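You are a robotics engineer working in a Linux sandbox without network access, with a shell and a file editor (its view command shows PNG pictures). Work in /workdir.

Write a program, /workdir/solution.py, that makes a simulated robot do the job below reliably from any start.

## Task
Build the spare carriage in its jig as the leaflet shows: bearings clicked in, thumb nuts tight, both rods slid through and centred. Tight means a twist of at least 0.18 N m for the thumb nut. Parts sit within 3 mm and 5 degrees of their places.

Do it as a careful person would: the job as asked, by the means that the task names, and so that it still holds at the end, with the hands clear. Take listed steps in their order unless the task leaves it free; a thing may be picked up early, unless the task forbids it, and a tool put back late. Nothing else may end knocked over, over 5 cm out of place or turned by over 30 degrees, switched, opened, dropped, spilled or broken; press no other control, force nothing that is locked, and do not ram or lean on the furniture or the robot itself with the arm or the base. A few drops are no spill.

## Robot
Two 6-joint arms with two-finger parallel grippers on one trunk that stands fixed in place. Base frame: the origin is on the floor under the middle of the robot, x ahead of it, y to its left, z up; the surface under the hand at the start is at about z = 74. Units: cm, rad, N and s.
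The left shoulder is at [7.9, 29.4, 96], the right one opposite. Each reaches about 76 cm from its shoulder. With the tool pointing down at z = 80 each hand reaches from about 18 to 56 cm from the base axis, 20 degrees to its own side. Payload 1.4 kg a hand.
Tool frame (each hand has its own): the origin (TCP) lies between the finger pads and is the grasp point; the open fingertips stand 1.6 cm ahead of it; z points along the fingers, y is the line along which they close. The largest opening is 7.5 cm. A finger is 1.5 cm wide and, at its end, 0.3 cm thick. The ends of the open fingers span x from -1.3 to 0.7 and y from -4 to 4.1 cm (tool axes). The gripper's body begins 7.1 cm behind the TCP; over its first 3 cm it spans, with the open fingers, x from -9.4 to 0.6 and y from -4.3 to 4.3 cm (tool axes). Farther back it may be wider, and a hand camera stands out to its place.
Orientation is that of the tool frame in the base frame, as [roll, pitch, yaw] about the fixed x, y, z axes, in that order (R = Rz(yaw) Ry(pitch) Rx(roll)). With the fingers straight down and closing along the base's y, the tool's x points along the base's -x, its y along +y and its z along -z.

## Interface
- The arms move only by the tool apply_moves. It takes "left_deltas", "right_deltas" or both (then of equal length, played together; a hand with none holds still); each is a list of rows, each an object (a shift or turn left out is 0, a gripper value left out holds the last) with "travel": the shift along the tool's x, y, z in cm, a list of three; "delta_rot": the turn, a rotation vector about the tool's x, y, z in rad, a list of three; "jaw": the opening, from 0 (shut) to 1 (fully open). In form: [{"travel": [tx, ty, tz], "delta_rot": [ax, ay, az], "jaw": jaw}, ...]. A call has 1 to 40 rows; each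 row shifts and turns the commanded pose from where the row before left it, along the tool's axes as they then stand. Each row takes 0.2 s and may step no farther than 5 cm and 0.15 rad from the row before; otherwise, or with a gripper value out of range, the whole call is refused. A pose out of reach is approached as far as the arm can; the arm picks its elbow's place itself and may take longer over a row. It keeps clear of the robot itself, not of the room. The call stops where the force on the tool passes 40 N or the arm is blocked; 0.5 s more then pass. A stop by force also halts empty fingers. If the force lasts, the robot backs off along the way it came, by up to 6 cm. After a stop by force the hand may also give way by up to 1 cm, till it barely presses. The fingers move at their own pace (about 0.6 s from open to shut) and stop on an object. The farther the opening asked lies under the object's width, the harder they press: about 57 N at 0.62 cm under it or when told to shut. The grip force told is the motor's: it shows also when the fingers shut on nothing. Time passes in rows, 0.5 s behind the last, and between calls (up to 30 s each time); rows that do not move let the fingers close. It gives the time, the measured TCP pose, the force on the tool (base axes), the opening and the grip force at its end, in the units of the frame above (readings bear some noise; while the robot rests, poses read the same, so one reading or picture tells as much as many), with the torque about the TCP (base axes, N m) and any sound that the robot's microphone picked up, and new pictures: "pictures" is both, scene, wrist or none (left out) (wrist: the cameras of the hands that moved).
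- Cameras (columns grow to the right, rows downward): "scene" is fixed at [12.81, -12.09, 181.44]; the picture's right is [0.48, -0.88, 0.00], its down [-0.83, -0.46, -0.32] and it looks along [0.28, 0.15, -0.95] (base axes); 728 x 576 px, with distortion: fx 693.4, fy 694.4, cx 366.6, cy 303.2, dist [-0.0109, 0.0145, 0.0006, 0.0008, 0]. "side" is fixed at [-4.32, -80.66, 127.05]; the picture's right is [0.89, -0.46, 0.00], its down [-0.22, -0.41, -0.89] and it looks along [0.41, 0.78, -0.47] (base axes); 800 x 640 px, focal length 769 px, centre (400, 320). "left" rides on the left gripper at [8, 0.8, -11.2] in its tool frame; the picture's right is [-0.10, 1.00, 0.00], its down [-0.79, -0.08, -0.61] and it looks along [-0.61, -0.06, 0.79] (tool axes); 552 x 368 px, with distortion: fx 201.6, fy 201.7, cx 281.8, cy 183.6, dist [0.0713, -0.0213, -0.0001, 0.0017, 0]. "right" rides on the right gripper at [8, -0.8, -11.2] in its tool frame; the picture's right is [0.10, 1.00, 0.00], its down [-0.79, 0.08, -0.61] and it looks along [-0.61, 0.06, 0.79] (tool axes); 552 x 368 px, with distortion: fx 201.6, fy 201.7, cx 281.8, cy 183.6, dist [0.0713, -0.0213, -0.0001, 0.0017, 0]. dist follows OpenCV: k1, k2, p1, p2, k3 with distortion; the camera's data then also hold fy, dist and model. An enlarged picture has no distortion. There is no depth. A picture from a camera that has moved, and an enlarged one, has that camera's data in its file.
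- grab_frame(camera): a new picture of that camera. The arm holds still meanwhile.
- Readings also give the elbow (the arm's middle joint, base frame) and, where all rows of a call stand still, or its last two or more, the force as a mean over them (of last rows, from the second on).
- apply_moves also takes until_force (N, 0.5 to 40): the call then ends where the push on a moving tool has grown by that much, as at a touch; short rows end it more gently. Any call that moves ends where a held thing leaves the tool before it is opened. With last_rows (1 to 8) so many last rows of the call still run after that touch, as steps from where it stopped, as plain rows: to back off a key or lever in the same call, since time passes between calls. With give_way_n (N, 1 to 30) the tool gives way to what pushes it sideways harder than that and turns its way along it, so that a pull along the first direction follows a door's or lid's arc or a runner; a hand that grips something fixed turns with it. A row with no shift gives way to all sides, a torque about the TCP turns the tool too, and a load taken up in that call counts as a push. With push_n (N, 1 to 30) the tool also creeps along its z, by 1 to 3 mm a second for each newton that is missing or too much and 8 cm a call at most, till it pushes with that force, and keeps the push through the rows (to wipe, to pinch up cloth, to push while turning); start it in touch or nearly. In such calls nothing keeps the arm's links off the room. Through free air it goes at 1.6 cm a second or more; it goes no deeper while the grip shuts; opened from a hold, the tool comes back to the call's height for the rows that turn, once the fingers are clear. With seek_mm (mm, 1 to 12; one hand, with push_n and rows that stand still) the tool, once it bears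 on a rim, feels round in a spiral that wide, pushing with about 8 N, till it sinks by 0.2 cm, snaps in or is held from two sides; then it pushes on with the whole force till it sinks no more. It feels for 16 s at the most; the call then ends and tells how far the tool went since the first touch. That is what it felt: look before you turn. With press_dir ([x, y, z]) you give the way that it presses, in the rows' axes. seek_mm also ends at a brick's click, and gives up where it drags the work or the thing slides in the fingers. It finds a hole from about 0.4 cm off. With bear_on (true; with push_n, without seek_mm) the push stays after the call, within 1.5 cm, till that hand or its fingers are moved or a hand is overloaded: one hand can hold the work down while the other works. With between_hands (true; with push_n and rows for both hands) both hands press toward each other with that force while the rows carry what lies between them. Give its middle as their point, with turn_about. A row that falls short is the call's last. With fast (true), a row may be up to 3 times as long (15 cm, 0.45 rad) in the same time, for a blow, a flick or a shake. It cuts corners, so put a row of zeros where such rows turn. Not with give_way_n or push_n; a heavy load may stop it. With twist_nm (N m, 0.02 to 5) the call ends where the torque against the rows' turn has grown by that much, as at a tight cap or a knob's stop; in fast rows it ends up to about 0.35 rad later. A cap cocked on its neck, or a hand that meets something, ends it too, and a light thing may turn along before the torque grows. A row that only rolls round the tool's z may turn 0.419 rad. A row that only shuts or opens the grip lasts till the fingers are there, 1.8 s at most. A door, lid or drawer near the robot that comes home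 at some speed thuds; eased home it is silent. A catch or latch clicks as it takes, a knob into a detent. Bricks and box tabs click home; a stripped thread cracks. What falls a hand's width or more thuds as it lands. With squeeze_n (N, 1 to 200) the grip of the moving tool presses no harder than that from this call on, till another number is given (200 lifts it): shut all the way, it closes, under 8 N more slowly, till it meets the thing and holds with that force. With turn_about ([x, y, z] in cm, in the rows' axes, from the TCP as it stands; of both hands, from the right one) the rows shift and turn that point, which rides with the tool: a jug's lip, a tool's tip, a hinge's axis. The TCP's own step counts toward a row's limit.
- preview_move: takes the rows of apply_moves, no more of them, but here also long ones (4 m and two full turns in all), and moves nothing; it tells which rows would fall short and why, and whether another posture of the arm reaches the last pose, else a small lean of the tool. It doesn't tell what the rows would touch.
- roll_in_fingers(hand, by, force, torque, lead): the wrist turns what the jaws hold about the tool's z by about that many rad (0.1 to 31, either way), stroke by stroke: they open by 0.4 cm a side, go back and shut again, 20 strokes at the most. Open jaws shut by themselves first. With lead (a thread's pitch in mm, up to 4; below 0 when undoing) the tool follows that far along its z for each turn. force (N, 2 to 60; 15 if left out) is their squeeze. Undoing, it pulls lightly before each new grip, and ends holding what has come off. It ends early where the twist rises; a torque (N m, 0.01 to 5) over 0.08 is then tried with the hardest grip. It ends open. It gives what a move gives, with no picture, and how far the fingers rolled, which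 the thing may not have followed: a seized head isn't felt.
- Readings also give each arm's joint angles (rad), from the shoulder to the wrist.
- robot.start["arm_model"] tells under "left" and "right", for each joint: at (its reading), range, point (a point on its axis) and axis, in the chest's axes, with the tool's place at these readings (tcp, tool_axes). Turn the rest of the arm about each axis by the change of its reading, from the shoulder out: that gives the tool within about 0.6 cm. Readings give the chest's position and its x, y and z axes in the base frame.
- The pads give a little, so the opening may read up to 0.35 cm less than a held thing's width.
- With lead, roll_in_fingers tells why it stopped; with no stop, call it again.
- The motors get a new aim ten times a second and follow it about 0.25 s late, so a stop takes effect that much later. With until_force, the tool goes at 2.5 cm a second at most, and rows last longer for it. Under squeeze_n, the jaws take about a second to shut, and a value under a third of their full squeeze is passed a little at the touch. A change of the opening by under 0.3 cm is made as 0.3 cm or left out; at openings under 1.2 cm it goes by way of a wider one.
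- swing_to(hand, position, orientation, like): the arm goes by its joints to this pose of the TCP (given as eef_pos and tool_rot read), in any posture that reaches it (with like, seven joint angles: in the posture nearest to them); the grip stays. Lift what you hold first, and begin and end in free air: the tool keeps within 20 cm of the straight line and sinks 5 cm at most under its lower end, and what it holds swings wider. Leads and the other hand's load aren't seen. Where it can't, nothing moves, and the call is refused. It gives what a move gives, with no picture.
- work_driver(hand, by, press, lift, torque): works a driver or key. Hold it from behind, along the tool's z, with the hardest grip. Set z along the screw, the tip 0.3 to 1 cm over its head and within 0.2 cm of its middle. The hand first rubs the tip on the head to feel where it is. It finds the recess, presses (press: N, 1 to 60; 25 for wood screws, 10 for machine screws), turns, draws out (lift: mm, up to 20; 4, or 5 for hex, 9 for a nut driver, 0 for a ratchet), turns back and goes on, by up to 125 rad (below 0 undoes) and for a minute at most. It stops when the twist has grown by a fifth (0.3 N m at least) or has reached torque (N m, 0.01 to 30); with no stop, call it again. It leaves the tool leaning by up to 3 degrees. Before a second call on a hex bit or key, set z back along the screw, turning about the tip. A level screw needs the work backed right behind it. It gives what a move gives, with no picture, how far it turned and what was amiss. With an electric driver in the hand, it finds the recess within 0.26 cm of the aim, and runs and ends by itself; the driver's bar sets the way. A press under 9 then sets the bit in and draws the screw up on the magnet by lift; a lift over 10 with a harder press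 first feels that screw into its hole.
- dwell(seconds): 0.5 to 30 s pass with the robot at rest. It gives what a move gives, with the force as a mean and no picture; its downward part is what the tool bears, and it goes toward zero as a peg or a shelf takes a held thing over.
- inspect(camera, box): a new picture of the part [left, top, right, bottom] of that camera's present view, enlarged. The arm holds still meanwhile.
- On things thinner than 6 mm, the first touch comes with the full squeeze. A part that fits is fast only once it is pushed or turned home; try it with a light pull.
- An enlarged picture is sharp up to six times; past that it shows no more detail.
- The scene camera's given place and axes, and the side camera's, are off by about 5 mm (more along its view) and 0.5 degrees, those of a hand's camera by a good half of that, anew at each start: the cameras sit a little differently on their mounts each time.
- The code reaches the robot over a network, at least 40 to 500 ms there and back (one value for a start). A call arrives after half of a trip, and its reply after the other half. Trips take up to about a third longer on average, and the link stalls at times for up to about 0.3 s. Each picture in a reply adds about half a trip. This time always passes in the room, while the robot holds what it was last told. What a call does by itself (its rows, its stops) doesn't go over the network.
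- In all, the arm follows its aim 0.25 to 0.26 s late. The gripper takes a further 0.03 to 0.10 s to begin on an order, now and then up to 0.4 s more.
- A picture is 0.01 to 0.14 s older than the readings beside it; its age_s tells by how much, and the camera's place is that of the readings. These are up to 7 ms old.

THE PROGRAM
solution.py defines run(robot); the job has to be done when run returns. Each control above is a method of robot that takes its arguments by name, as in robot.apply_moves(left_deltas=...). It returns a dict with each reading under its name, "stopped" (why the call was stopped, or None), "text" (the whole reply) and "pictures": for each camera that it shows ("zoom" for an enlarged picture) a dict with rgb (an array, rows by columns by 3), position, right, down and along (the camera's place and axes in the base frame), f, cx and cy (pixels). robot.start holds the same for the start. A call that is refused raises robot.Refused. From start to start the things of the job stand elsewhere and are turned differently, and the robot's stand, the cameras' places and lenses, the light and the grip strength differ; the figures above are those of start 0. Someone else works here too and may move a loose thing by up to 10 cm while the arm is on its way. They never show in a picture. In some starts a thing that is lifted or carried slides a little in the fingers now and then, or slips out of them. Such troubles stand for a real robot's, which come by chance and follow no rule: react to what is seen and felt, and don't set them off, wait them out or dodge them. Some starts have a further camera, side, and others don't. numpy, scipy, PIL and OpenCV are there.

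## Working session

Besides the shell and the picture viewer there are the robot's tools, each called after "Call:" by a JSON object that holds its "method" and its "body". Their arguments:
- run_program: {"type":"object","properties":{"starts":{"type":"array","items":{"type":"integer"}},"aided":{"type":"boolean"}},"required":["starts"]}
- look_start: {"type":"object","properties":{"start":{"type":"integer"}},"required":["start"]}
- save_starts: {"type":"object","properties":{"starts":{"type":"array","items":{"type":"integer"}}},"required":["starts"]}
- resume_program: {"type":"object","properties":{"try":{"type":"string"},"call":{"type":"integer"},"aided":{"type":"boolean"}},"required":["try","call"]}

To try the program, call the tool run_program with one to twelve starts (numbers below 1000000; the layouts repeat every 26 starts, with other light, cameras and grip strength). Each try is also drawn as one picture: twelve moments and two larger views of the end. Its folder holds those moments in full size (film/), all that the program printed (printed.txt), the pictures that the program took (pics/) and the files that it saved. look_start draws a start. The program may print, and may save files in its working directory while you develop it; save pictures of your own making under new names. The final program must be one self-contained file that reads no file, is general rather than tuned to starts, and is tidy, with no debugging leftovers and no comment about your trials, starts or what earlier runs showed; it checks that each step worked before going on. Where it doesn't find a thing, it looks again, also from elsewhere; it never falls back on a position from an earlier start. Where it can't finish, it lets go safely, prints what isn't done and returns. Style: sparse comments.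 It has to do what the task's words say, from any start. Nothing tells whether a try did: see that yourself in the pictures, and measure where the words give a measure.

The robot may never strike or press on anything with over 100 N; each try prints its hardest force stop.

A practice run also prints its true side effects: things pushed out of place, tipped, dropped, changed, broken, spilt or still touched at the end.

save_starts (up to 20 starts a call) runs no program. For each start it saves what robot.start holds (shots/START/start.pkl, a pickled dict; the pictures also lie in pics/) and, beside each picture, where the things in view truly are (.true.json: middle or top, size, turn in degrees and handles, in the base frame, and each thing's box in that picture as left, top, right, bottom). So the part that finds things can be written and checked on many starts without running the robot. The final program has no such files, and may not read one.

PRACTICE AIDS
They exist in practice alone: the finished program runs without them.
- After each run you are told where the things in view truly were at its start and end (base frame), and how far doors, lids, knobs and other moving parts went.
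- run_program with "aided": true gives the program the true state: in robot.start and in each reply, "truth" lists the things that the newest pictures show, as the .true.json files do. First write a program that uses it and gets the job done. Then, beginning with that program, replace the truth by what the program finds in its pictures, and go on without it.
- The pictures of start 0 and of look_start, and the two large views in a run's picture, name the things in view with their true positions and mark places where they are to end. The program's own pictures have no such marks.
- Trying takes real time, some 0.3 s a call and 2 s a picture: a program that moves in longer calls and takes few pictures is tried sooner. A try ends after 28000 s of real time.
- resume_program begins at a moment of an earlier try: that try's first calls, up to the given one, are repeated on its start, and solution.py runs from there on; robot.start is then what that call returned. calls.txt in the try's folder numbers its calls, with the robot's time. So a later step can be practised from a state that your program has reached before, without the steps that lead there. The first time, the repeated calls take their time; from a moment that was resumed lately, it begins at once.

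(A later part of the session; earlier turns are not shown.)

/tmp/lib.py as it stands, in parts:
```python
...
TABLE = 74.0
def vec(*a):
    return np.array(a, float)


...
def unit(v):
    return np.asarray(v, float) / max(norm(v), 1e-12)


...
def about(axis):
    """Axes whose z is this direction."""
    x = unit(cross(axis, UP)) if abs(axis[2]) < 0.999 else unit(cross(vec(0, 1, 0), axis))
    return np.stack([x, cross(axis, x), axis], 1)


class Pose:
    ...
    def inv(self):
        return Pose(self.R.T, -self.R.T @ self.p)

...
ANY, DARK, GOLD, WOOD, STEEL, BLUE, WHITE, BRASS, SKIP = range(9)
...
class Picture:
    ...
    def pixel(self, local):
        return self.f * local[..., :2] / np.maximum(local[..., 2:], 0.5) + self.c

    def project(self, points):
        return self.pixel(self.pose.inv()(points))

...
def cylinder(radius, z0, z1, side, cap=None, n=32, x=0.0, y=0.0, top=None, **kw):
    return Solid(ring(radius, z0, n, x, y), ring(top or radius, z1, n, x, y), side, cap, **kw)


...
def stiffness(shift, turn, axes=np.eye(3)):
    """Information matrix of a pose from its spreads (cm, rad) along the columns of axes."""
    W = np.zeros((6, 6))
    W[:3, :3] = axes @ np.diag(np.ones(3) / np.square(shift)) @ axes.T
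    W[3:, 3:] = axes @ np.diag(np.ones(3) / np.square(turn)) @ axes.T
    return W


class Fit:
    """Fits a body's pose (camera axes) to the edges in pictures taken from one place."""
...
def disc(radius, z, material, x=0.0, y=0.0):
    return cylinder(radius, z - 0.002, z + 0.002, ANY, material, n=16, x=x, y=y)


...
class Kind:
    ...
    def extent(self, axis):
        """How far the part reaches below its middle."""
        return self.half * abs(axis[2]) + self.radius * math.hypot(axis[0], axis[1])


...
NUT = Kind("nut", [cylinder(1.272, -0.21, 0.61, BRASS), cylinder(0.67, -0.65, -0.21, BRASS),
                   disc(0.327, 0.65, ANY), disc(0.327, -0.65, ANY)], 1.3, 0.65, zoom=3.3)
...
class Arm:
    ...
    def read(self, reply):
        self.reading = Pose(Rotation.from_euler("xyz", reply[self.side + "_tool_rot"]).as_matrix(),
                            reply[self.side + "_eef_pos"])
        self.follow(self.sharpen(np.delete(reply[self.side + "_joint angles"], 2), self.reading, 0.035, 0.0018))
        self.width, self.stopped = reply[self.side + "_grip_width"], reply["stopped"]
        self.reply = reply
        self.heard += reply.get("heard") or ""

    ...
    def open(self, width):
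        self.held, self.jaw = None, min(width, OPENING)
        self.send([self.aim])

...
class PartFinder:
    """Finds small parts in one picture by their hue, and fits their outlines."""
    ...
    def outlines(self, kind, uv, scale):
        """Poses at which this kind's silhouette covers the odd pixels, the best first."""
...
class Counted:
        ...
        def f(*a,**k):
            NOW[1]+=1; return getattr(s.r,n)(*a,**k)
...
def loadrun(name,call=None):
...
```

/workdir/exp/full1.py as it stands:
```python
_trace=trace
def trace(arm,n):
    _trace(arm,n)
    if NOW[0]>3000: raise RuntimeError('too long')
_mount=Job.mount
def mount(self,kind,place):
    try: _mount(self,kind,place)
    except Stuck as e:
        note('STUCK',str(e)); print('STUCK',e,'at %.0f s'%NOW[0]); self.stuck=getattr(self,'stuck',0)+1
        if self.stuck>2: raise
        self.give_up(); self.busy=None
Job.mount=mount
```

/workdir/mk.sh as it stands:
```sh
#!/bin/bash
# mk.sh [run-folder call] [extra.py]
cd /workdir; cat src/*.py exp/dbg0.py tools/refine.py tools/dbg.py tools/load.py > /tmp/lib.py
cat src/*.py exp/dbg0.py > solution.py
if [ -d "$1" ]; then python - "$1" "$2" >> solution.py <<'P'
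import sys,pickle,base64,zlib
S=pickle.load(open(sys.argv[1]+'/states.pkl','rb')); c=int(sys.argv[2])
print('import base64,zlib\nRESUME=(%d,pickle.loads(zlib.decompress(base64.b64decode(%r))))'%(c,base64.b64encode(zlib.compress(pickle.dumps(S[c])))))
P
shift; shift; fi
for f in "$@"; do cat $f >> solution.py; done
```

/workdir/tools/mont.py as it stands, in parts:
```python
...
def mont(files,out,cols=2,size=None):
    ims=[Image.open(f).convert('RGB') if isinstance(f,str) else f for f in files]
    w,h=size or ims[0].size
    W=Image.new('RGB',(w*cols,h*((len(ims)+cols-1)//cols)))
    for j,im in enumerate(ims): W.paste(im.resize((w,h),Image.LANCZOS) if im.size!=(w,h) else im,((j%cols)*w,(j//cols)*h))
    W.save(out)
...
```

```bash
cd /workdir && cat src/e_find.py; cat tools/load.py
```

```text
# ---------------------------------------------------------------- finding things

CELL = 0.25
AREA = (14, -66, 96, 62)


def grid(z, cell=CELL, area=AREA):
    x, y = np.meshgrid(np.arange(area[0], area[2], cell), np.arange(area[1], area[3], cell), indexing="ij")
    return np.stack([x, y, np.full_like(x, z)], -1)


def look_up(pic, image, points):
    """The image's values at these points, and which of them the picture shows."""
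    uv = pic.project(points)
    seen = pic.inside(uv, 1) & (pic.pose.inv()(points)[..., 2] > 3)
    return sample(image, uv), seen & (sample(shade(pic, [pic.hand], 0.3), uv) < 0.5)


def shade(pic, scene, margin=0.0):
    """The part of the picture that these solids (with poses in the camera's axes) cover."""
    mask = np.zeros((pic.h, pic.w), np.uint8)
    for solids, pose in scene:
        for s in solids:
            local = pose(s.corners)
            if local[:, 2].max() > 2:
                hull = cv2.convexHull(np.round(pic.pixel(local)).astype(np.int32))
                cv2.fillConvexPoly(mask, hull, 1)
                width = round(2 * margin * pic.f / max(local[:, 2].mean(), 6))
                if width > 1:
                    cv2.polylines(mask, [hull], True, 1, width)
    return mask.astype(np.float32)


def chroma(rgb):
    light = np.log(rgb + 8)
    return np.stack([light[..., 0] - light[..., 1], light[..., 2] - light[..., 1]], -1)


def table_tint(pic, guess):
    hues = chroma(pic.smooth(0.8)[::4, ::4]).reshape(-1, 2)
    for reach in (0.16, 0.08):
        near = np.linalg.norm(hues - guess, axis=1) < reach
        if near.mean() > 0.15:
            guess = np.median(hues[near], 0)
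    return guess


def off_table(pic):
    """Each pixel's hue, as a difference from the table's."""
    return chroma(pic.smooth(max(0.8, pic.f / 700))) - table_tint(pic, pic.tint).astype(np.float32)


def glare(pic):
    """Wood or gold so bright that the picture's red is at its limit."""
    rgb = pic.smooth(0.8)
    return ramp(rgb[..., 0], 232, 246) * ramp(rgb[..., 2], 215, 195)


def colours(pic):
    """How far each pixel looks like the green table, like wood or gold, and like paper."""
    red, blue = np.moveaxis(off_table(pic), -1, 0)
    green = ramp(np.hypot(red, 0.7 * blue), 0.16, 0.09)
    warm = ramp(red, 0.18, 0.28) * ramp(blue - red, -0.2, -0.35)
    paper = ramp(red, 0.07, 0.13) * ramp(blue - red, -0.3, -0.2) * ramp(pic.smooth(0.8)[..., 1], 80, 120)
    bright = glare(pic)
    return np.stack([green * (1 - bright), np.maximum(warm, bright), paper * (1 - bright)], -1).astype(np.float32)


def mosaic(pics, z):
    """The colours on one level as seen from above, each place from its best view."""
    points, total, weights = grid(z), 0.0, 1e-30
    for pic in pics:
        view, seen = look_up(pic, colours(pic), points)
        ray = points - pic.pose.p
        weight = seen * (pic.f * np.abs(ray[..., 2]) / np.linalg.norm(ray, axis=-1) ** 3) ** 6
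        total, weights = total + view * weight[..., None], weights + weight
    return (total / weights[..., None]).astype(np.float32), points


def within(x, y, hx, hy):
    return (np.abs(x) < hx) & (np.abs(y) < hy)


def match(contrast, points, inside, around, yaws, size):
    """Where and how turned a shape stands out best from its surroundings."""
    u, v = np.meshgrid(*[np.arange(-size, size + 0.01, CELL)] * 2, indexing="ij")
    found = []
    for yaw in yaws:
        x, y = (u * math.cos(a) + v * math.sin(a) for a in (yaw, yaw + math.pi / 2))
        a, b = inside(x, y), around(x, y) & ~inside(x, y)
        score = cv2.filter2D(contrast, -1, (a / a.sum() - b / b.sum()).astype(np.float32), borderType=cv2.BORDER_CONSTANT)
        i = np.unravel_index(score.argmax(), score.shape)
        found.append((score[i] / 2, Pose(rot(yaw * UP), points[i])))
    return max(found, key=lambda f: f[0])


def covered(points, things, margin):
    """Which points lie over or under these things."""
    mask = np.zeros(points.shape[:-1], bool)
    for thing in things:
        local, corners = thing.pose.inv()(points), thing.kind.points
        mask |= np.all(np.abs(local - (corners.max(0) + corners.min(0)) / 2)[..., :2] < np.ptp(corners, axis=0)[:2] / 2 + margin, -1)
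    return mask


def find_slab(pics, z, hx, hy, taken):
    """Searches for a wooden or golden oblong away from the things already found."""
    view, points = mosaic(pics, z)
    contrast = np.where(covered(points, taken, 0.3), -0.3, view[..., 1] - view[..., 0]).astype(np.float32)
    return match(contrast, points, lambda x, y: within(x, y, hx, hy), lambda x, y: within(x, y, hx + 1.5, hy + 1.5),
                 np.arange(-90, 90, 3) * RAD, math.ceil(math.hypot(hx, hy)) + 2)


def find_rod(pics, table, taken):
    """Searches for a long thin stripe on the table."""
    view, points = mosaic(pics, TABLE + 0.4)
    thin = cv2.morphologyEx(1 - view[..., 0], cv2.MORPH_TOPHAT, cv2.getStructuringElement(cv2.MORPH_ELLIPSE, (9, 9)))
    thin[covered(points, taken, 0.3) | (inset(table, points) < 0.5)] = 0
    merit, pose = match(2 * thin, points, lambda x, y: within(x, y, 0.4, 10), lambda x, y: within(x, y, 1.4, 11),
                        np.arange(-90, 90, 1.5) * RAD, 12)
    return merit, pose @ Pose(ALONG)


def find_leaflet(pics):
    view, points = mosaic(pics, TABLE)
    return match(view[..., 2] - view[..., 0], points, lambda x, y: within(x - 0.6, y, 0.6, 21),
                 lambda x, y: within(x + 0.4, y, 1.6, 23), np.arange(-45, 45, 1.5) * RAD, 24)


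def find_table(pics):
    """The outline of the table's top, as far as it was seen."""
    view, points = mosaic(pics, TABLE)
    green = cv2.morphologyEx((view[..., 0] > 0.5).astype(np.uint8), cv2.MORPH_OPEN, np.ones((5, 5)))
    labels, n = ndimage.label(green)
    large = np.flatnonzero(np.bincount(labels.ravel(), minlength=n + 1)[1:] > 1500) + 1
    hull = cv2.convexHull(points[np.isin(labels, large)][:, :2].astype(np.float32))
    return prism(cv2.approxPolyDP(hull, 0.4, True)[:, 0], TABLE - 1, TABLE, ANY)


def inset(table, points):
    """How far these points lie inside the table's outline."""
    return np.min(table.offsets[:-2] - points @ table.normals[:-2].T, -1)


def find_jig(pic):
    """Searches a picture for four dark clips on a yellow plate; gives the best fit."""
    cell = 0.4
    points = grid(DECK + 0.3, cell)
    warm, seen = look_up(pic, colours(pic)[..., 1], points)
    u, v = np.meshgrid(*[np.arange(-24, 25) * cell] * 2, indexing="ij")
    found = []
    for yaw in np.arange(-90, 90, 10) * RAD:
        for scale in (0.88, 1.0, 1.13):
            x, y = (np.abs(u * math.cos(a) + v * math.sin(a)) / scale for a in (yaw, yaw + math.pi / 2))
            clips = within(x - 4.2, y - 3.6, 1.0, 1.4)
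            plate = within(x, y, 7, 7.5) & ~within(x - 4.2, y - 3.6, 1.5, 2.0)
            score = cv2.filter2D(warm * seen, -1, (plate / plate.sum() - clips / clips.sum()).astype(np.float32))
            i = np.unravel_index(score.argmax(), score.shape)
            found.append((score[i], yaw, scale, vec(*points[i][:2], DECK)))
    fits = []
    for _, yaw, scale, place in sorted(found, key=lambda f: -f[0])[:6]:
        pose = pic.pose.inv() @ Pose(rot(yaw * UP), place)
        pose = slide(pic, JIG, Pose(pose.R, pose.p / scale), [pic.hand], 12, turns=np.arange(-2, 3) * 0.04)
        fits.append(Fit([pic], JIG, pose, stiffness(3, 0.08), [pic.hand], reaches=(10, 7, 4, 2.5)))
    return max(fits, key=lambda fit: fit.support * min(fit.count, 150))


def rod_end(pics, pose, others, end, span):
    """How far along the axis one end of a rod is seen from where it should be, and how clearly."""
    shifts, steps = np.arange(-span, span + 0.01, 0.04), vec(-1, 0, 1)
    score = -6 * np.abs(shifts) / span
    for pic in pics:
        def strength(outline, points):
            uv = pic.pixel(pose(points))
            return (ramp(outline.response(uv, steps, 1.0).max(1), 3, 14) - 0.4) * pic.inside(uv, 3)

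        sides = Outline(pic, [cylinder(0.4, end * (10 - span), end * (10 + span), STEEL, n=16)], pose, others)
        sides.keep(np.abs(end * sides.points[:, 2] - 10) < span - 0.01)
        if len(sides.points):
            score += (end * (sides.points[:, 2] - shifts[:, None]) < 10) @ strength(sides, sides.points)
        rim = Outline(pic, ROD.solids, pose, others, 2.0, margin=-100)
        rim.keep(end * rim.points[:, 2] > 9.85)
        if len(rim.points):
            score += [np.sum(strength(rim, rim.points + s * UP) - strength(rim, rim.points * (0.4, 0.4, 1) + s * UP))
                      for s in shifts]
    shift = shifts[score.argmax()]
    return shift, score.max() - score[np.abs(shifts - shift) > 0.35].max()


def rod_tip(pic, pose):
    """The shift across the view that takes a held rod's far end to where it is seen, or None."""
    eye, tip, axis = pose.inv().p, pose(9.9 * UP), pose.R[:, 2]
    facing = math.atan2(eye[1], eye[0]) + np.linspace(-1.35, 1.35, 19)
    rim = pose(np.c_[0.4 * np.cos(facing), 0.4 * np.sin(facing), np.full(19, 9.9)])
    shifts, way = np.arange(-1.1, 0.9, 0.02), unit(axis - unit(tip) * (unit(tip) @ axis))
    uv = pic.pixel(rim[:, None] + shifts[:, None] * way)
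    side = pic.f / tip[2] * 0.04 * unit(np.diff(pic.pixel(rim[[0, -1]]), axis=0)[0])
    clear = np.all([np.isinf(cast(pic, [pic.hand], (uv + d).reshape(-1, 2))[0]) for d in (side, -side)], 0).reshape(19, -1)
    clear, colours = clear[:, 4:] & clear[:, :-4], sample(pic.smooth(1.0), uv)
    change = np.minimum(np.linalg.norm(colours[:, 4:] - colours[:, :-4], axis=2), 80)
    strength = np.sum(change * clear, 0) / np.maximum(clear.sum(0), 1)
    peaks = np.flatnonzero((strength == ndimage.maximum_filter1d(strength, 9)) & (strength > max(15, 0.4 * strength.max())))
    note('  tip', [(round(shifts[2 + i], 2), int(strength[i]), int(clear[:, i].sum())) for i in peaks[:3]])  #DBG
    if len(peaks) and strength[peaks[0]] > 40 and clear[:, peaks[0]].sum() > 1:
        return shifts[2 + peaks[0]] * way
    return None


def attitudes(kind):
    """The directions in which a loose part's axis may point."""
    rings = [(0, 1), (28, 6), (58, 10)] + ([(90, 12), (180, 1)] if kind is NUT else [(90, 24)])
    return [math.cos(tilt * RAD) * UP + math.sin(tilt * RAD) * level(2 * math.pi * k / n)
            for tilt, n in rings for k in range(n // 2 if n == 24 else n)]


def floor_at(things, point):
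    """The height of what a part at this place rests on."""
    tops = [TABLE]
    for t in things:
        if t.kind in (BOARD, HOLDER, CARRIAGE, COVER, COVER_REST, ROD_REST):
            slab, local = t.kind.solids[0].corners, t.pose.inv()(point)
            top = t.pose.p[2] + slab[:, 2].max()
            if within(local[0], local[1], *slab[:, :2].max(0)) and (t.kind is not COVER or point[2] > top - 1):
                tops.append(top + 0.3 * (t.kind is CARRIAGE and within(abs(local[0]) - 4.2, abs(local[1]) - 3.6, 0.9, 1.3)))
    return max(tops)


class PartFinder:
    """Finds small parts in one picture by their hue, and fits their outlines."""

    def __init__(self, pic, things, table, doubt=0.5):
        self.pic, self.things, self.table = pic, things, table
        seen = lambda kinds: [(t.kind.solids, pic.pose.inv() @ t.pose) for t in things if t.kind in kinds]
        self.hue = off_table(pic)
        wood = shade(pic, seen([BOARD, HOLDER, COVER, COVER_REST, ROD_REST]), doubt) > 0
        warm = wood & (colours(pic)[..., 1] > 0.8)
        tint = np.median(self.hue[warm], 0) if warm.sum() > 400 else vec(0.34, -0.23)
        distance = np.linalg.norm(self.hue, axis=2)
        distance[wood] = np.minimum(distance, np.linalg.norm(self.hue - tint, axis=2) - 0.04)[wood]
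        distance[wood & (glare(pic) > 0.5) & (self.hue[..., 1] > tint[1] - 0.15)] = 0
        mounted = [(t.kind.solids, pic.pose.inv() @ t.pose) for t in things if t.mounted]
        dark = [([s for s in solids if s.material[-1] != WOOD and s.material[-1] != GOLD], pose)
                for solids, pose in seen([CARRIAGE, HOLDER, ROD, LEAFLET])]
        self.hidden = np.maximum(shade(pic, dark + mounted, doubt), shade(pic, [pic.hand], 0.25))
        light = pic.smooth(0.8)[..., 1]
        black = ramp(light / np.median(light), 0.33, 0.22)
        self.odd = (np.maximum(ramp(distance, 0.06, 0.15), black) * (1 - self.hidden)).astype(np.float32)
        self.others = [pic.hand] + seen([BOARD, HOLDER, COVER])

    def shows(self, point):
        uv = self.pic.project(footprint(point, 1.0, 0.5))
        return self.pic.inside(uv).all() and sample(self.hidden, uv).mean() < 0.15

    def seeds(self):
        points = grid(TABLE + 1)
        odd, seen = look_up(self.pic, self.odd, points)
        odd = cv2.GaussianBlur(odd * seen * (inset(self.table, points) > -0.5), (0, 0), 0.45 / CELL)
        peaks = (odd > 0.3) & (odd == cv2.dilate(odd, np.ones((9, 9))))
        found = []
        for point in points[peaks][np.argsort(-odd[peaks])]:
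            if inset(self.table, point) > 0.3 and all(norm(point - p) > 1.3 for p in found):
                found.append(point)
        return found

    def kinds(self, uv, scale):
        """The kinds of part that have the hue seen here."""
        around = uv + 0.5 * scale * np.stack(np.meshgrid(*[np.linspace(-1, 1, 7)] * 2), -1)
        odd = sample(self.odd, around) > 0.5
        if odd.sum() < 6:
            return []
        red, blue = np.median(sample(self.hue, around)[odd], 0)
        if blue - red > 0.45:
            return [IDLER]
        return [NUT] if blue < -0.15 else [NUT, BEARING, SPACER]

    def outlines(self, kind, uv, scale):
        """Poses at which this kind's silhouette covers the odd pixels, the best first."""
        pic, k, m = self.pic, scale / 12, 48
        around = uv + k * np.stack(np.meshgrid(*[np.arange(-m, m + 1)] * 2), -1)
        known = (1 - sample(self.hidden, around)) * pic.inside(around)
        odd = (sample(self.odd, around) * known + 0.3 * (1 - known)).astype(np.float32)
        floor, found = floor_at(self.things, pic.on_level(uv, TABLE + 1.3)), []
        for axis in attitudes(kind):
            z = floor + kind.extent(axis)
            pose, mask = Pose(about(axis), pic.on_level(uv, z)), np.zeros((69, 69), np.uint8)
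            for s in kind.solids:
                px = (pic.project(pose(s.corners)) - uv) / k + 34
                cv2.fillConvexPoly(mask, cv2.convexHull(np.round(px * 8).astype(np.int32)), 1, shift=3)
            rim = cv2.dilate(mask, np.ones((9, 9))) - mask
            score = cv2.matchTemplate(odd, (mask / mask.sum() - rim / rim.sum()).astype(np.float32), cv2.TM_CCORR)
            v, u = np.unravel_index(score.argmax(), score.shape)
            usual = abs(axis[2]) < 0.1 if kind is BEARING else axis[2] > 0.99
            found.append((score[v, u] + 0.04 * usual, Pose(pose.R, pic.on_level(uv + k * vec(u - 14, v - 14), z))))
        return sorted(found, key=lambda f: -f[0])

    def face(self, kind, pose):
        """Brightness round the bore at the end that faces the camera, against the surroundings."""
        pic, light = self.pic, self.pic.smooth(0.8)[..., 1]
        facing = -unit(pose.p) @ pose.R[:, 2]
        uv = pic.pixel(pose(ring(0.8 if kind is NUT else 0.5, math.copysign(kind.half, facing), 16)))
        uv = uv[pic.inside(uv) & (sample(self.hidden, uv) < 0.5)]
        near = (shade(pic, [(kind.solids, pose)], 1.5) > 0) & (self.odd < 0.2) & (self.hidden < 0.5)
        if abs(facing) < 0.3 or len(uv) < 6 or not near.any():
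            return None
        return np.median(sample(light, uv)) / np.percentile((np.where(self.hue[..., 0] > 0.2, 0.85, 1) * light)[near], 70)

    def shine(self, kind, pose):
        """How streaky the part's side is, from 0 (matt) to 1 (polished)."""
        side = np.vstack([ring(kind.radius, z * kind.half, 48) for z in (-0.5, 0, 0.5)])
        front = (side * (1, 1, 0)) @ pose.R.T @ -unit(pose.p) > 0.45 * kind.radius
        light = np.log(sample(self.pic.smooth(0.8), self.pic.pixel(pose(side)))[:, 1] + 8)
        streaks = np.abs(light - np.roll(light, 2))[front & np.roll(front, 2)]
        return ramp(streaks.mean(), 0.07, 0.14) if len(streaks) > 8 else 0.5

    def likeness(self, kind, pose, grey):
        """A bearing shines and has dark ends, a spacer is matt and bright, and a nut is grey only where it glares."""
        upward = abs((self.pic.pose.R @ pose.R)[2, 2])
        usual = 0.1 * (upward < 0.25 if kind is BEARING else upward > 0.95)
        if not grey:
            return usual
        if kind is BEARING:
            usual -= 0.18 * (1 - self.shine(kind, pose))
        elif kind is SPACER:
            usual -= 0.35 * self.shine(kind, pose) + 0.12 * (upward < 0.95)
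        face = self.face(kind, pose)
        if face is None:
            return usual + {BEARING: 0.0, SPACER: -0.15, NUT: -0.6}[kind]
        bounds = {BEARING: (1.0, 0.65), SPACER: (0.5 + 0.1 * upward, 0.75 + 0.15 * upward), NUT: (1.0, 1.25)}[kind]
        return usual + 0.6 * ramp(face, *bounds) - 0.55

    def part_at(self, point, tries=2):
        pic, uv = self.pic, self.pic.project(point)
        scale, found = pic.f / pic.pose.inv()(point)[2], []
        kinds = self.kinds(uv, scale)
        for kind in kinds:
            for score, pose in self.outlines(kind, uv, scale)[:tries]:
                if score > 0.4:
                    firm = stiffness(vec(0.5, 0.5, 0.3), 0.15, pic.pose.R.T)
                    fit = Fit([pic], kind.solids, pic.pose.inv() @ pose, firm, self.others, spacing=max(1.5, scale / 12),
                              reaches=(max(3, 0.3 * scale), max(2.5, 0.12 * scale), 2.5))
                    merit = score + fit.support * min(1, fit.count / 40) + self.likeness(kind, fit.pose, len(kinds) > 1)
                    known = any(t.kind is kind and not t.mounted and norm(t.pose.p - pose.p) < 1.5 for t in self.things)
                    found.append(Thing(kind, pic.pose @ fit.pose, merit + 0.12 * known))
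                    found[-1].info = (score, fit.support, fit.count, merit); found[-1].fit = fit  #DBG
        return max(found, key=lambda t: t.merit, default=None)

    def parts(self):
        found = [self.part_at(seed) for seed in self.seeds()]
        return distinct([t for t in found if t and t.merit > 1.15])


def distinct(things, apart=1.4):
    """The best of those that stand at one place."""
    kept = []
    for thing in sorted(things, key=lambda t: -t.merit):
        if all(norm((thing.pose.p - t.pose.p)[:2]) > apart for t in kept):
            kept.append(thing)
    return kept
def mkpic(e,pose=None):
    R,p=e['pose'] if pose is None else (pose.R,pose.p)
    return Picture(dict(f=e['f'],cx=e['c'][0],cy=e['c'][1],rgb=e['rgb'],right=R[:,0],down=R[:,1],along=R[:,2],position=p))
def load10(n):
    L=pickle.load(open(f'/workdir/runs/010_start{n}/log.pkl','rb')); jig=Pose(*L[-1]['jig']); out=[]
    for side in('left','right'):
        a=Arm.__new__(Arm); a.kin=Kinematics(side,vec(6,30 if side=='left' else -30,96)); a.side=side
        a.errors=[e for e in L if e['tag']=='cal' and e['side']==side][-1]['errors']
        for e in L:
            if e.get('side')==side and 'rgb' in e:
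                pic=mkpic(e,a.model(e['q'],a.errors)@Pose(*e['eye'])); pic.tint=vec(-.16,-.2); pic.tag=e['tag']; pic.side=side; pic.hand=(finger_solids(e['width']),Pose(*e['eye']).inv()); out.append(pic)
    return jig,out
def loadrun(name,call=None):
    import glob
    d=glob.glob('/workdir/runs/'+name+'*')[0]
    L=pickle.load(open(d+'/log.pkl','rb')); pics=[]
    for i,e in enumerate(L['pics']):
        pic=mkpic(e); pic.tint=e['tint']; pic.links=e['links']; pic.side=e['side']; pic.eye=Pose(*e['eye']); pic.hand=(finger_solids(e['width']),pic.eye.inv()); pic.e=e; pic.n=i; pics.append(pic)
    PICS[:]=[dict(fits=[]) for _ in pics]
    S=pickle.load(open(d+'/states.pkl','rb'))
    job,extra=restore(None,S[call or min(S)])
    return job,pics,L
```

```bash
cd /workdir && ./mk.sh exp/full1.py && cat > /tmp/n1.py <<'E'
exec(open('/tmp/lib.py').read())
import time
job,pics,L=loadrun('022_start4182',546)
def models():
    yield 'plain',NUT.solids
    yield 'creased',[cylinder(1.272, -0.21, 0.61, BRASS,creased=True), cylinder(0.67, -0.65, -0.21, BRASS,creased=True), disc(0.327, 0.65, ANY), disc(0.327, -0.65, ANY)]
for i in (129,130,135,136,138,139,140,145,146,148,149,150,152,153):
    pic=pics[i]; f0=[f for f in pic.e['fits'] if f['tag'] in('seen','measure')][-1]
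    p=(pic.pose@Pose(*f0['pose'])).p; uv=pic.project(p); scale=pic.f/pic.pose.inv()(p)[2]
    finder=PartFinder(pic,job.things,job.table)
    outs=finder.outlines(NUT,uv,scale)
    for name,sol in models():
        res=[]; t=time.time()
        for score,pose in outs:
            firm = stiffness(vec(0.5, 0.5, 0.3), 0.15, pic.pose.R.T)
            fit = Fit([pic], sol, pic.pose.inv() @ pose, firm, finder.others, spacing=max(1.5, scale / 12), reaches=(max(3, 0.3 * scale), max(2.5, 0.12 * scale), 2.5))
            w=pic.pose@fit.pose
            res.append((fit.support,len(res),score,fit.count,w.R[:,2],w.p[2]-TABLE-NUT.extent(w.R[:,2])))
        res.sort(key=lambda r:-r[0])
        print(i,name,'%.1fs'%(time.time()-t),' | '.join('%.2f #%d sc%.2f n%d %s dz%.2f'%r for r in res[:3]))
E
python /tmp/n1.py
```

```text
129 plain 0.4s 0.98 #5 sc0.75 n113 [-0.   -0.01  1.  ] dz0.11 | 0.98 #0 sc0.97 n112 [-0.   -0.01  1.  ] dz0.09 | 0.98 #3 sc0.75 n112 [ 0.   -0.01  1.  ] dz0.10
129 creased 0.5s 0.94 #3 sc0.75 n156 [-0.01 -0.01  1.  ] dz0.07 | 0.92 #0 sc0.97 n155 [-0.01 -0.01  1.  ] dz0.05 | 0.53 #1 sc0.88 n194 [ 0.01  0.01 -1.  ] dz0.47
130 plain 0.4s 0.93 #0 sc0.89 n107 [-0.01 -0.01  1.  ] dz0.02 | 0.44 #2 sc0.76 n108 [ 0.45 -0.04  0.89] dz-0.07 | 0.40 #7 sc0.58 n131 [-0.14  0.07  0.99] dz0.19
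130 creased 0.5s 0.86 #0 sc0.89 n155 [-0.02 -0.01  1.  ] dz-0.03 | 0.45 #1 sc0.83 n151 [-0.18  0.01 -0.98] dz-0.03 | 0.36 #2 sc0.76 n171 [ 0.43 -0.05  0.9 ] dz-0.02
135 plain 0.4s 0.83 #0 sc0.92 n117 [-0.  0. -1.] dz-0.07 | 0.72 #1 sc0.92 n117 [ 0.02 -0.01  1.  ] dz-0.41 | 0.45 #4 sc0.76 n129 [0.81 0.28 0.52] dz-0.17
135 creased 0.5s 0.78 #0 sc0.92 n206 [ 0.02  0.01 -1.  ] dz-0.09 | 0.69 #1 sc0.92 n152 [-0.01 -0.01  1.  ] dz-0.40 | 0.43 #14 sc0.69 n174 [-0.98 -0.17 -0.08] dz-0.07
136 plain 0.5s 0.83 #0 sc0.91 n107 [-0.    0.01 -1.  ] dz-0.07 | 0.46 #1 sc0.82 n112 [0.01 0.   1.  ] dz-0.01 | 0.38 #2 sc0.69 n96 [0.16 0.32 0.94] dz0.02
136 creased 0.5s 0.84 #0 sc0.91 n181 [ 0.01  0.02 -1.  ] dz-0.09 | 0.61 #1 sc0.82 n158 [-0.11 -0.06  0.99] dz-0.36 | 0.24 #2 sc0.69 n190 [0.22 0.44 0.87] dz-0.11
138 plain 0.4s 0.98 #0 sc0.94 n126 [ 0.72  0.7  -0.  ] dz0.18 | 0.98 #8 sc0.88 n125 [ 0.72  0.69 -0.01] dz0.19 | 0.80 #7 sc0.90 n127 [-0.72 -0.7   0.02] dz0.18
138 creased 0.4s 0.87 #0 sc0.94 n163 [ 0.7   0.71 -0.06] dz0.18 | 0.84 #8 sc0.88 n164 [ 0.74  0.67 -0.04] dz0.20 | 0.52 #4 sc0.92 n163 [0.06 0.99 0.14] dz-0.05
139 plain 0.4s 0.79 #2 sc0.75 n75 [0.7  0.71 0.06] dz0.16 | 0.77 #0 sc0.78 n74 [ 0.71  0.7  -0.  ] dz0.11 | 0.66 #1 sc0.78 n104 [0.66 0.68 0.33] dz0.36
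139 creased 0.4s 0.72 #2 sc0.75 n116 [0.71 0.71 0.06] dz-0.11 | 0.58 #0 sc0.78 n139 [0.73 0.68 0.02] dz-0.02 | 0.55 #1 sc0.78 n152 [0.61 0.65 0.45] dz0.23
140 plain 0.4s 0.93 #1 sc0.82 n98 [0.71 0.71 0.01] dz0.31 | 0.93 #3 sc0.79 n95 [0.71 0.71 0.  ] dz0.25 | 0.82 #0 sc0.91 n106 [0.66 0.61 0.44] dz0.16
140 creased 0.4s 0.79 #3 sc0.79 n169 [ 0.71  0.7  -0.01] dz0.15 | 0.77 #1 sc0.82 n169 [ 0.71  0.7  -0.01] dz0.18 | 0.61 #0 sc0.91 n155 [0.62 0.56 0.55] dz0.14
145 plain 0.4s 0.85 #0 sc0.97 n115 [-0.01 -0.03 -1.  ] dz0.13 | 0.67 #1 sc0.94 n112 [-0.01 -0.03  1.  ] dz-0.27 | 0.35 #18 sc0.65 n105 [ 0.19 -0.41  0.89] dz0.19
145 creased 0.4s 0.76 #0 sc0.97 n196 [ 0.   -0.01 -1.  ] dz0.15 | 0.66 #1 sc0.94 n158 [-0.    0.01  1.  ] dz-0.20 | 0.27 #15 sc0.66 n177 [-0.57  0.66  0.49] dz0.09
146 plain 0.4s 0.91 #0 sc0.96 n107 [ 0.   -0.01 -1.  ] dz0.07 | 0.53 #1 sc0.85 n111 [-0.01  0.01  1.  ] dz0.10 | 0.34 #2 sc0.74 n94 [ 0.17 -0.28  0.95] dz0.23
146 creased 0.6s 0.79 #0 sc0.96 n177 [-0.   -0.02 -1.  ] dz0.06 | 0.46 #1 sc0.85 n164 [0.   0.08 1.  ] dz0.03 | 0.25 #4 sc0.68 n182 [ 0.33 -0.05  0.94] dz0.16
148 plain 0.5s 0.95 #0 sc0.94 n131 [ 0.7   0.71 -0.02] dz0.06 | 0.94 #7 sc0.91 n127 [ 0.72  0.7  -0.01] dz0.06 | 0.82 #9 sc0.88 n127 [-0.73 -0.68  0.01] dz0.06
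148 creased 0.5s 0.87 #7 sc0.91 n169 [ 0.73  0.68 -0.06] dz0.08 | 0.83 #0 sc0.94 n167 [ 0.68  0.73 -0.05] dz0.06 | 0.62 #4 sc0.92 n144 [0.32 0.83 0.46] dz-0.10
149 plain 0.4s 0.87 #4 sc0.82 n115 [0.71 0.71 0.01] dz0.24 | 0.86 #7 sc0.81 n116 [0.7  0.71 0.01] dz0.27 | 0.78 #12 sc0.79 n114 [-0.7  -0.71 -0.02] dz0.26
149 creased 0.5s 0.80 #9 sc0.80 n145 [-0.73 -0.69 -0.04] dz0.26 | 0.79 #12 sc0.79 n149 [-0.71 -0.7  -0.04] dz0.29 | 0.72 #4 sc0.82 n198 [0.74 0.68 0.02] dz0.22
150 plain 0.4s 0.81 #11 sc0.83 n118 [ 0.7   0.71 -0.03] dz0.01 | 0.81 #10 sc0.85 n117 [-0.7  -0.71  0.  ] dz0.15 | 0.79 #9 sc0.85 n110 [ 0.71  0.7  -0.05] dz-0.09
150 creased 0.4s 0.76 #7 sc0.86 n154 [-0.73 -0.68 -0.04] dz0.29 | 0.74 #10 sc0.85 n146 [-0.72 -0.7  -0.04] dz0.31 | 0.63 #11 sc0.83 n209 [0.7  0.71 0.05] dz0.25
152 plain 0.4s 0.87 #1 sc0.84 n118 [ 0.72 -0.69  0.03] dz-0.11 | 0.87 #2 sc0.84 n118 [ 0.71 -0.7   0.02] dz-0.11 | 0.81 #10 sc0.80 n118 [ 0.22 -0.2   0.95] dz0.03
152 creased 0.5s 0.76 #5 sc0.83 n147 [-0.72  0.7  -0.05] dz0.01 | 0.74 #3 sc0.84 n147 [-0.72  0.69 -0.04] dz0.01 | 0.72 #1 sc0.84 n207 [ 0.73 -0.68  0.05] dz-0.06
153 plain 0.4s 0.87 #2 sc0.89 n114 [-0.72  0.7  -0.04] dz-0.13 | 0.87 #4 sc0.88 n112 [-0.71  0.7  -0.04] dz-0.13 | 0.85 #6 sc0.87 n114 [ 0.71 -0.7  -0.03] dz-0.36
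153 creased 0.5s 0.83 #2 sc0.89 n157 [-0.73  0.69 -0.05] dz-0.07 | 0.83 #4 sc0.88 n157 [-0.71  0.7  -0.06] dz-0.09 | 0.74 #6 sc0.87 n222 [ 0.71 -0.7  -0.01] dz-0.22
```

```bash
cd /workdir && cat > /tmp/n2.py <<'E'
exec(open('/tmp/lib.py').read())
from PIL import Image
import sys; sys.path.insert(0,'/workdir/tools'); from mont import mont
job,pics,L=loadrun('022_start4182',546)
sol=[cylinder(1.272, -0.21, 0.61, BRASS,creased=True), cylinder(0.67, -0.65, -0.21, BRASS,creased=True), disc(0.327, 0.65, ANY), disc(0.327, -0.65, ANY)]
ims=[]
for i,axis in ((150,(.7,.71,0)),(153,(.71,-.7,0)),(148,(.7,.71,0)),(135,(0,0,-1)),(130,(0,0,1)),(146,(0,0,-1))):
    pic=pics[i]; f0=[f for f in pic.e['fits'] if f['tag'] in('seen','measure')][-1]
    p=(pic.pose@Pose(*f0['pose'])).p; uv=pic.project(p); scale=pic.f/pic.pose.inv()(p)[2]
    finder=PartFinder(pic,job.things,job.table)
    outs=finder.outlines(NUT,uv,scale)
    score,pose=max(outs,key=lambda o:o[1].R[:,2]@axis)
    pose=Pose(about(unit(axis)),pose.p)
    fit = Fit([pic], sol, pic.pose.inv() @ pose, stiffness(vec(0.5, 0.5, 0.3), 0.05, pic.pose.R.T), finder.others, spacing=max(1.5, scale / 12), reaches=(max(3, 0.3 * scale), max(2.5, 0.12 * scale), 2.5))
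    print(i,fit.support,fit.count,(pic.pose@fit.pose).R[:,2])
    k=4; u0,v0=np.round(uv-62).astype(int); u0=max(u0,0); v0=max(v0,0)
    im=cv2.resize((255*(pic.rgb/255)**0.7).astype(np.uint8)[v0:v0+124,u0:u0+124],None,fx=k,fy=k,interpolation=cv2.INTER_CUBIC)
    for p,g in zip(pic.pixel(fit.pose(fit.outlines[0].points)),fit.good): cv2.circle(im,tuple(np.round((p-(u0,v0)+.5)*k*16-8).astype(int).tolist()),20,(0,255,0) if g else (255,0,0),-1,cv2.LINE_AA,4)
    ims.append(Image.fromarray(im))
mont(ims,'/tmp/o.png',3,None)
E
python /tmp/n2.py
```

```text
150 0.6350710900473934 211 [0.72 0.69 0.05]
153 0.7477876106194691 226 [ 0.71 -0.7  -0.01]
148 0.8461538461538461 169 [ 0.72  0.69 -0.06]
135 0.7596153846153846 208 [ 0.02  0.01 -1.  ]
130 0.7402597402597403 154 [ 0.   -0.01  1.  ]
146 0.7150837988826816 179 [-0.    0.01 -1.  ]
```

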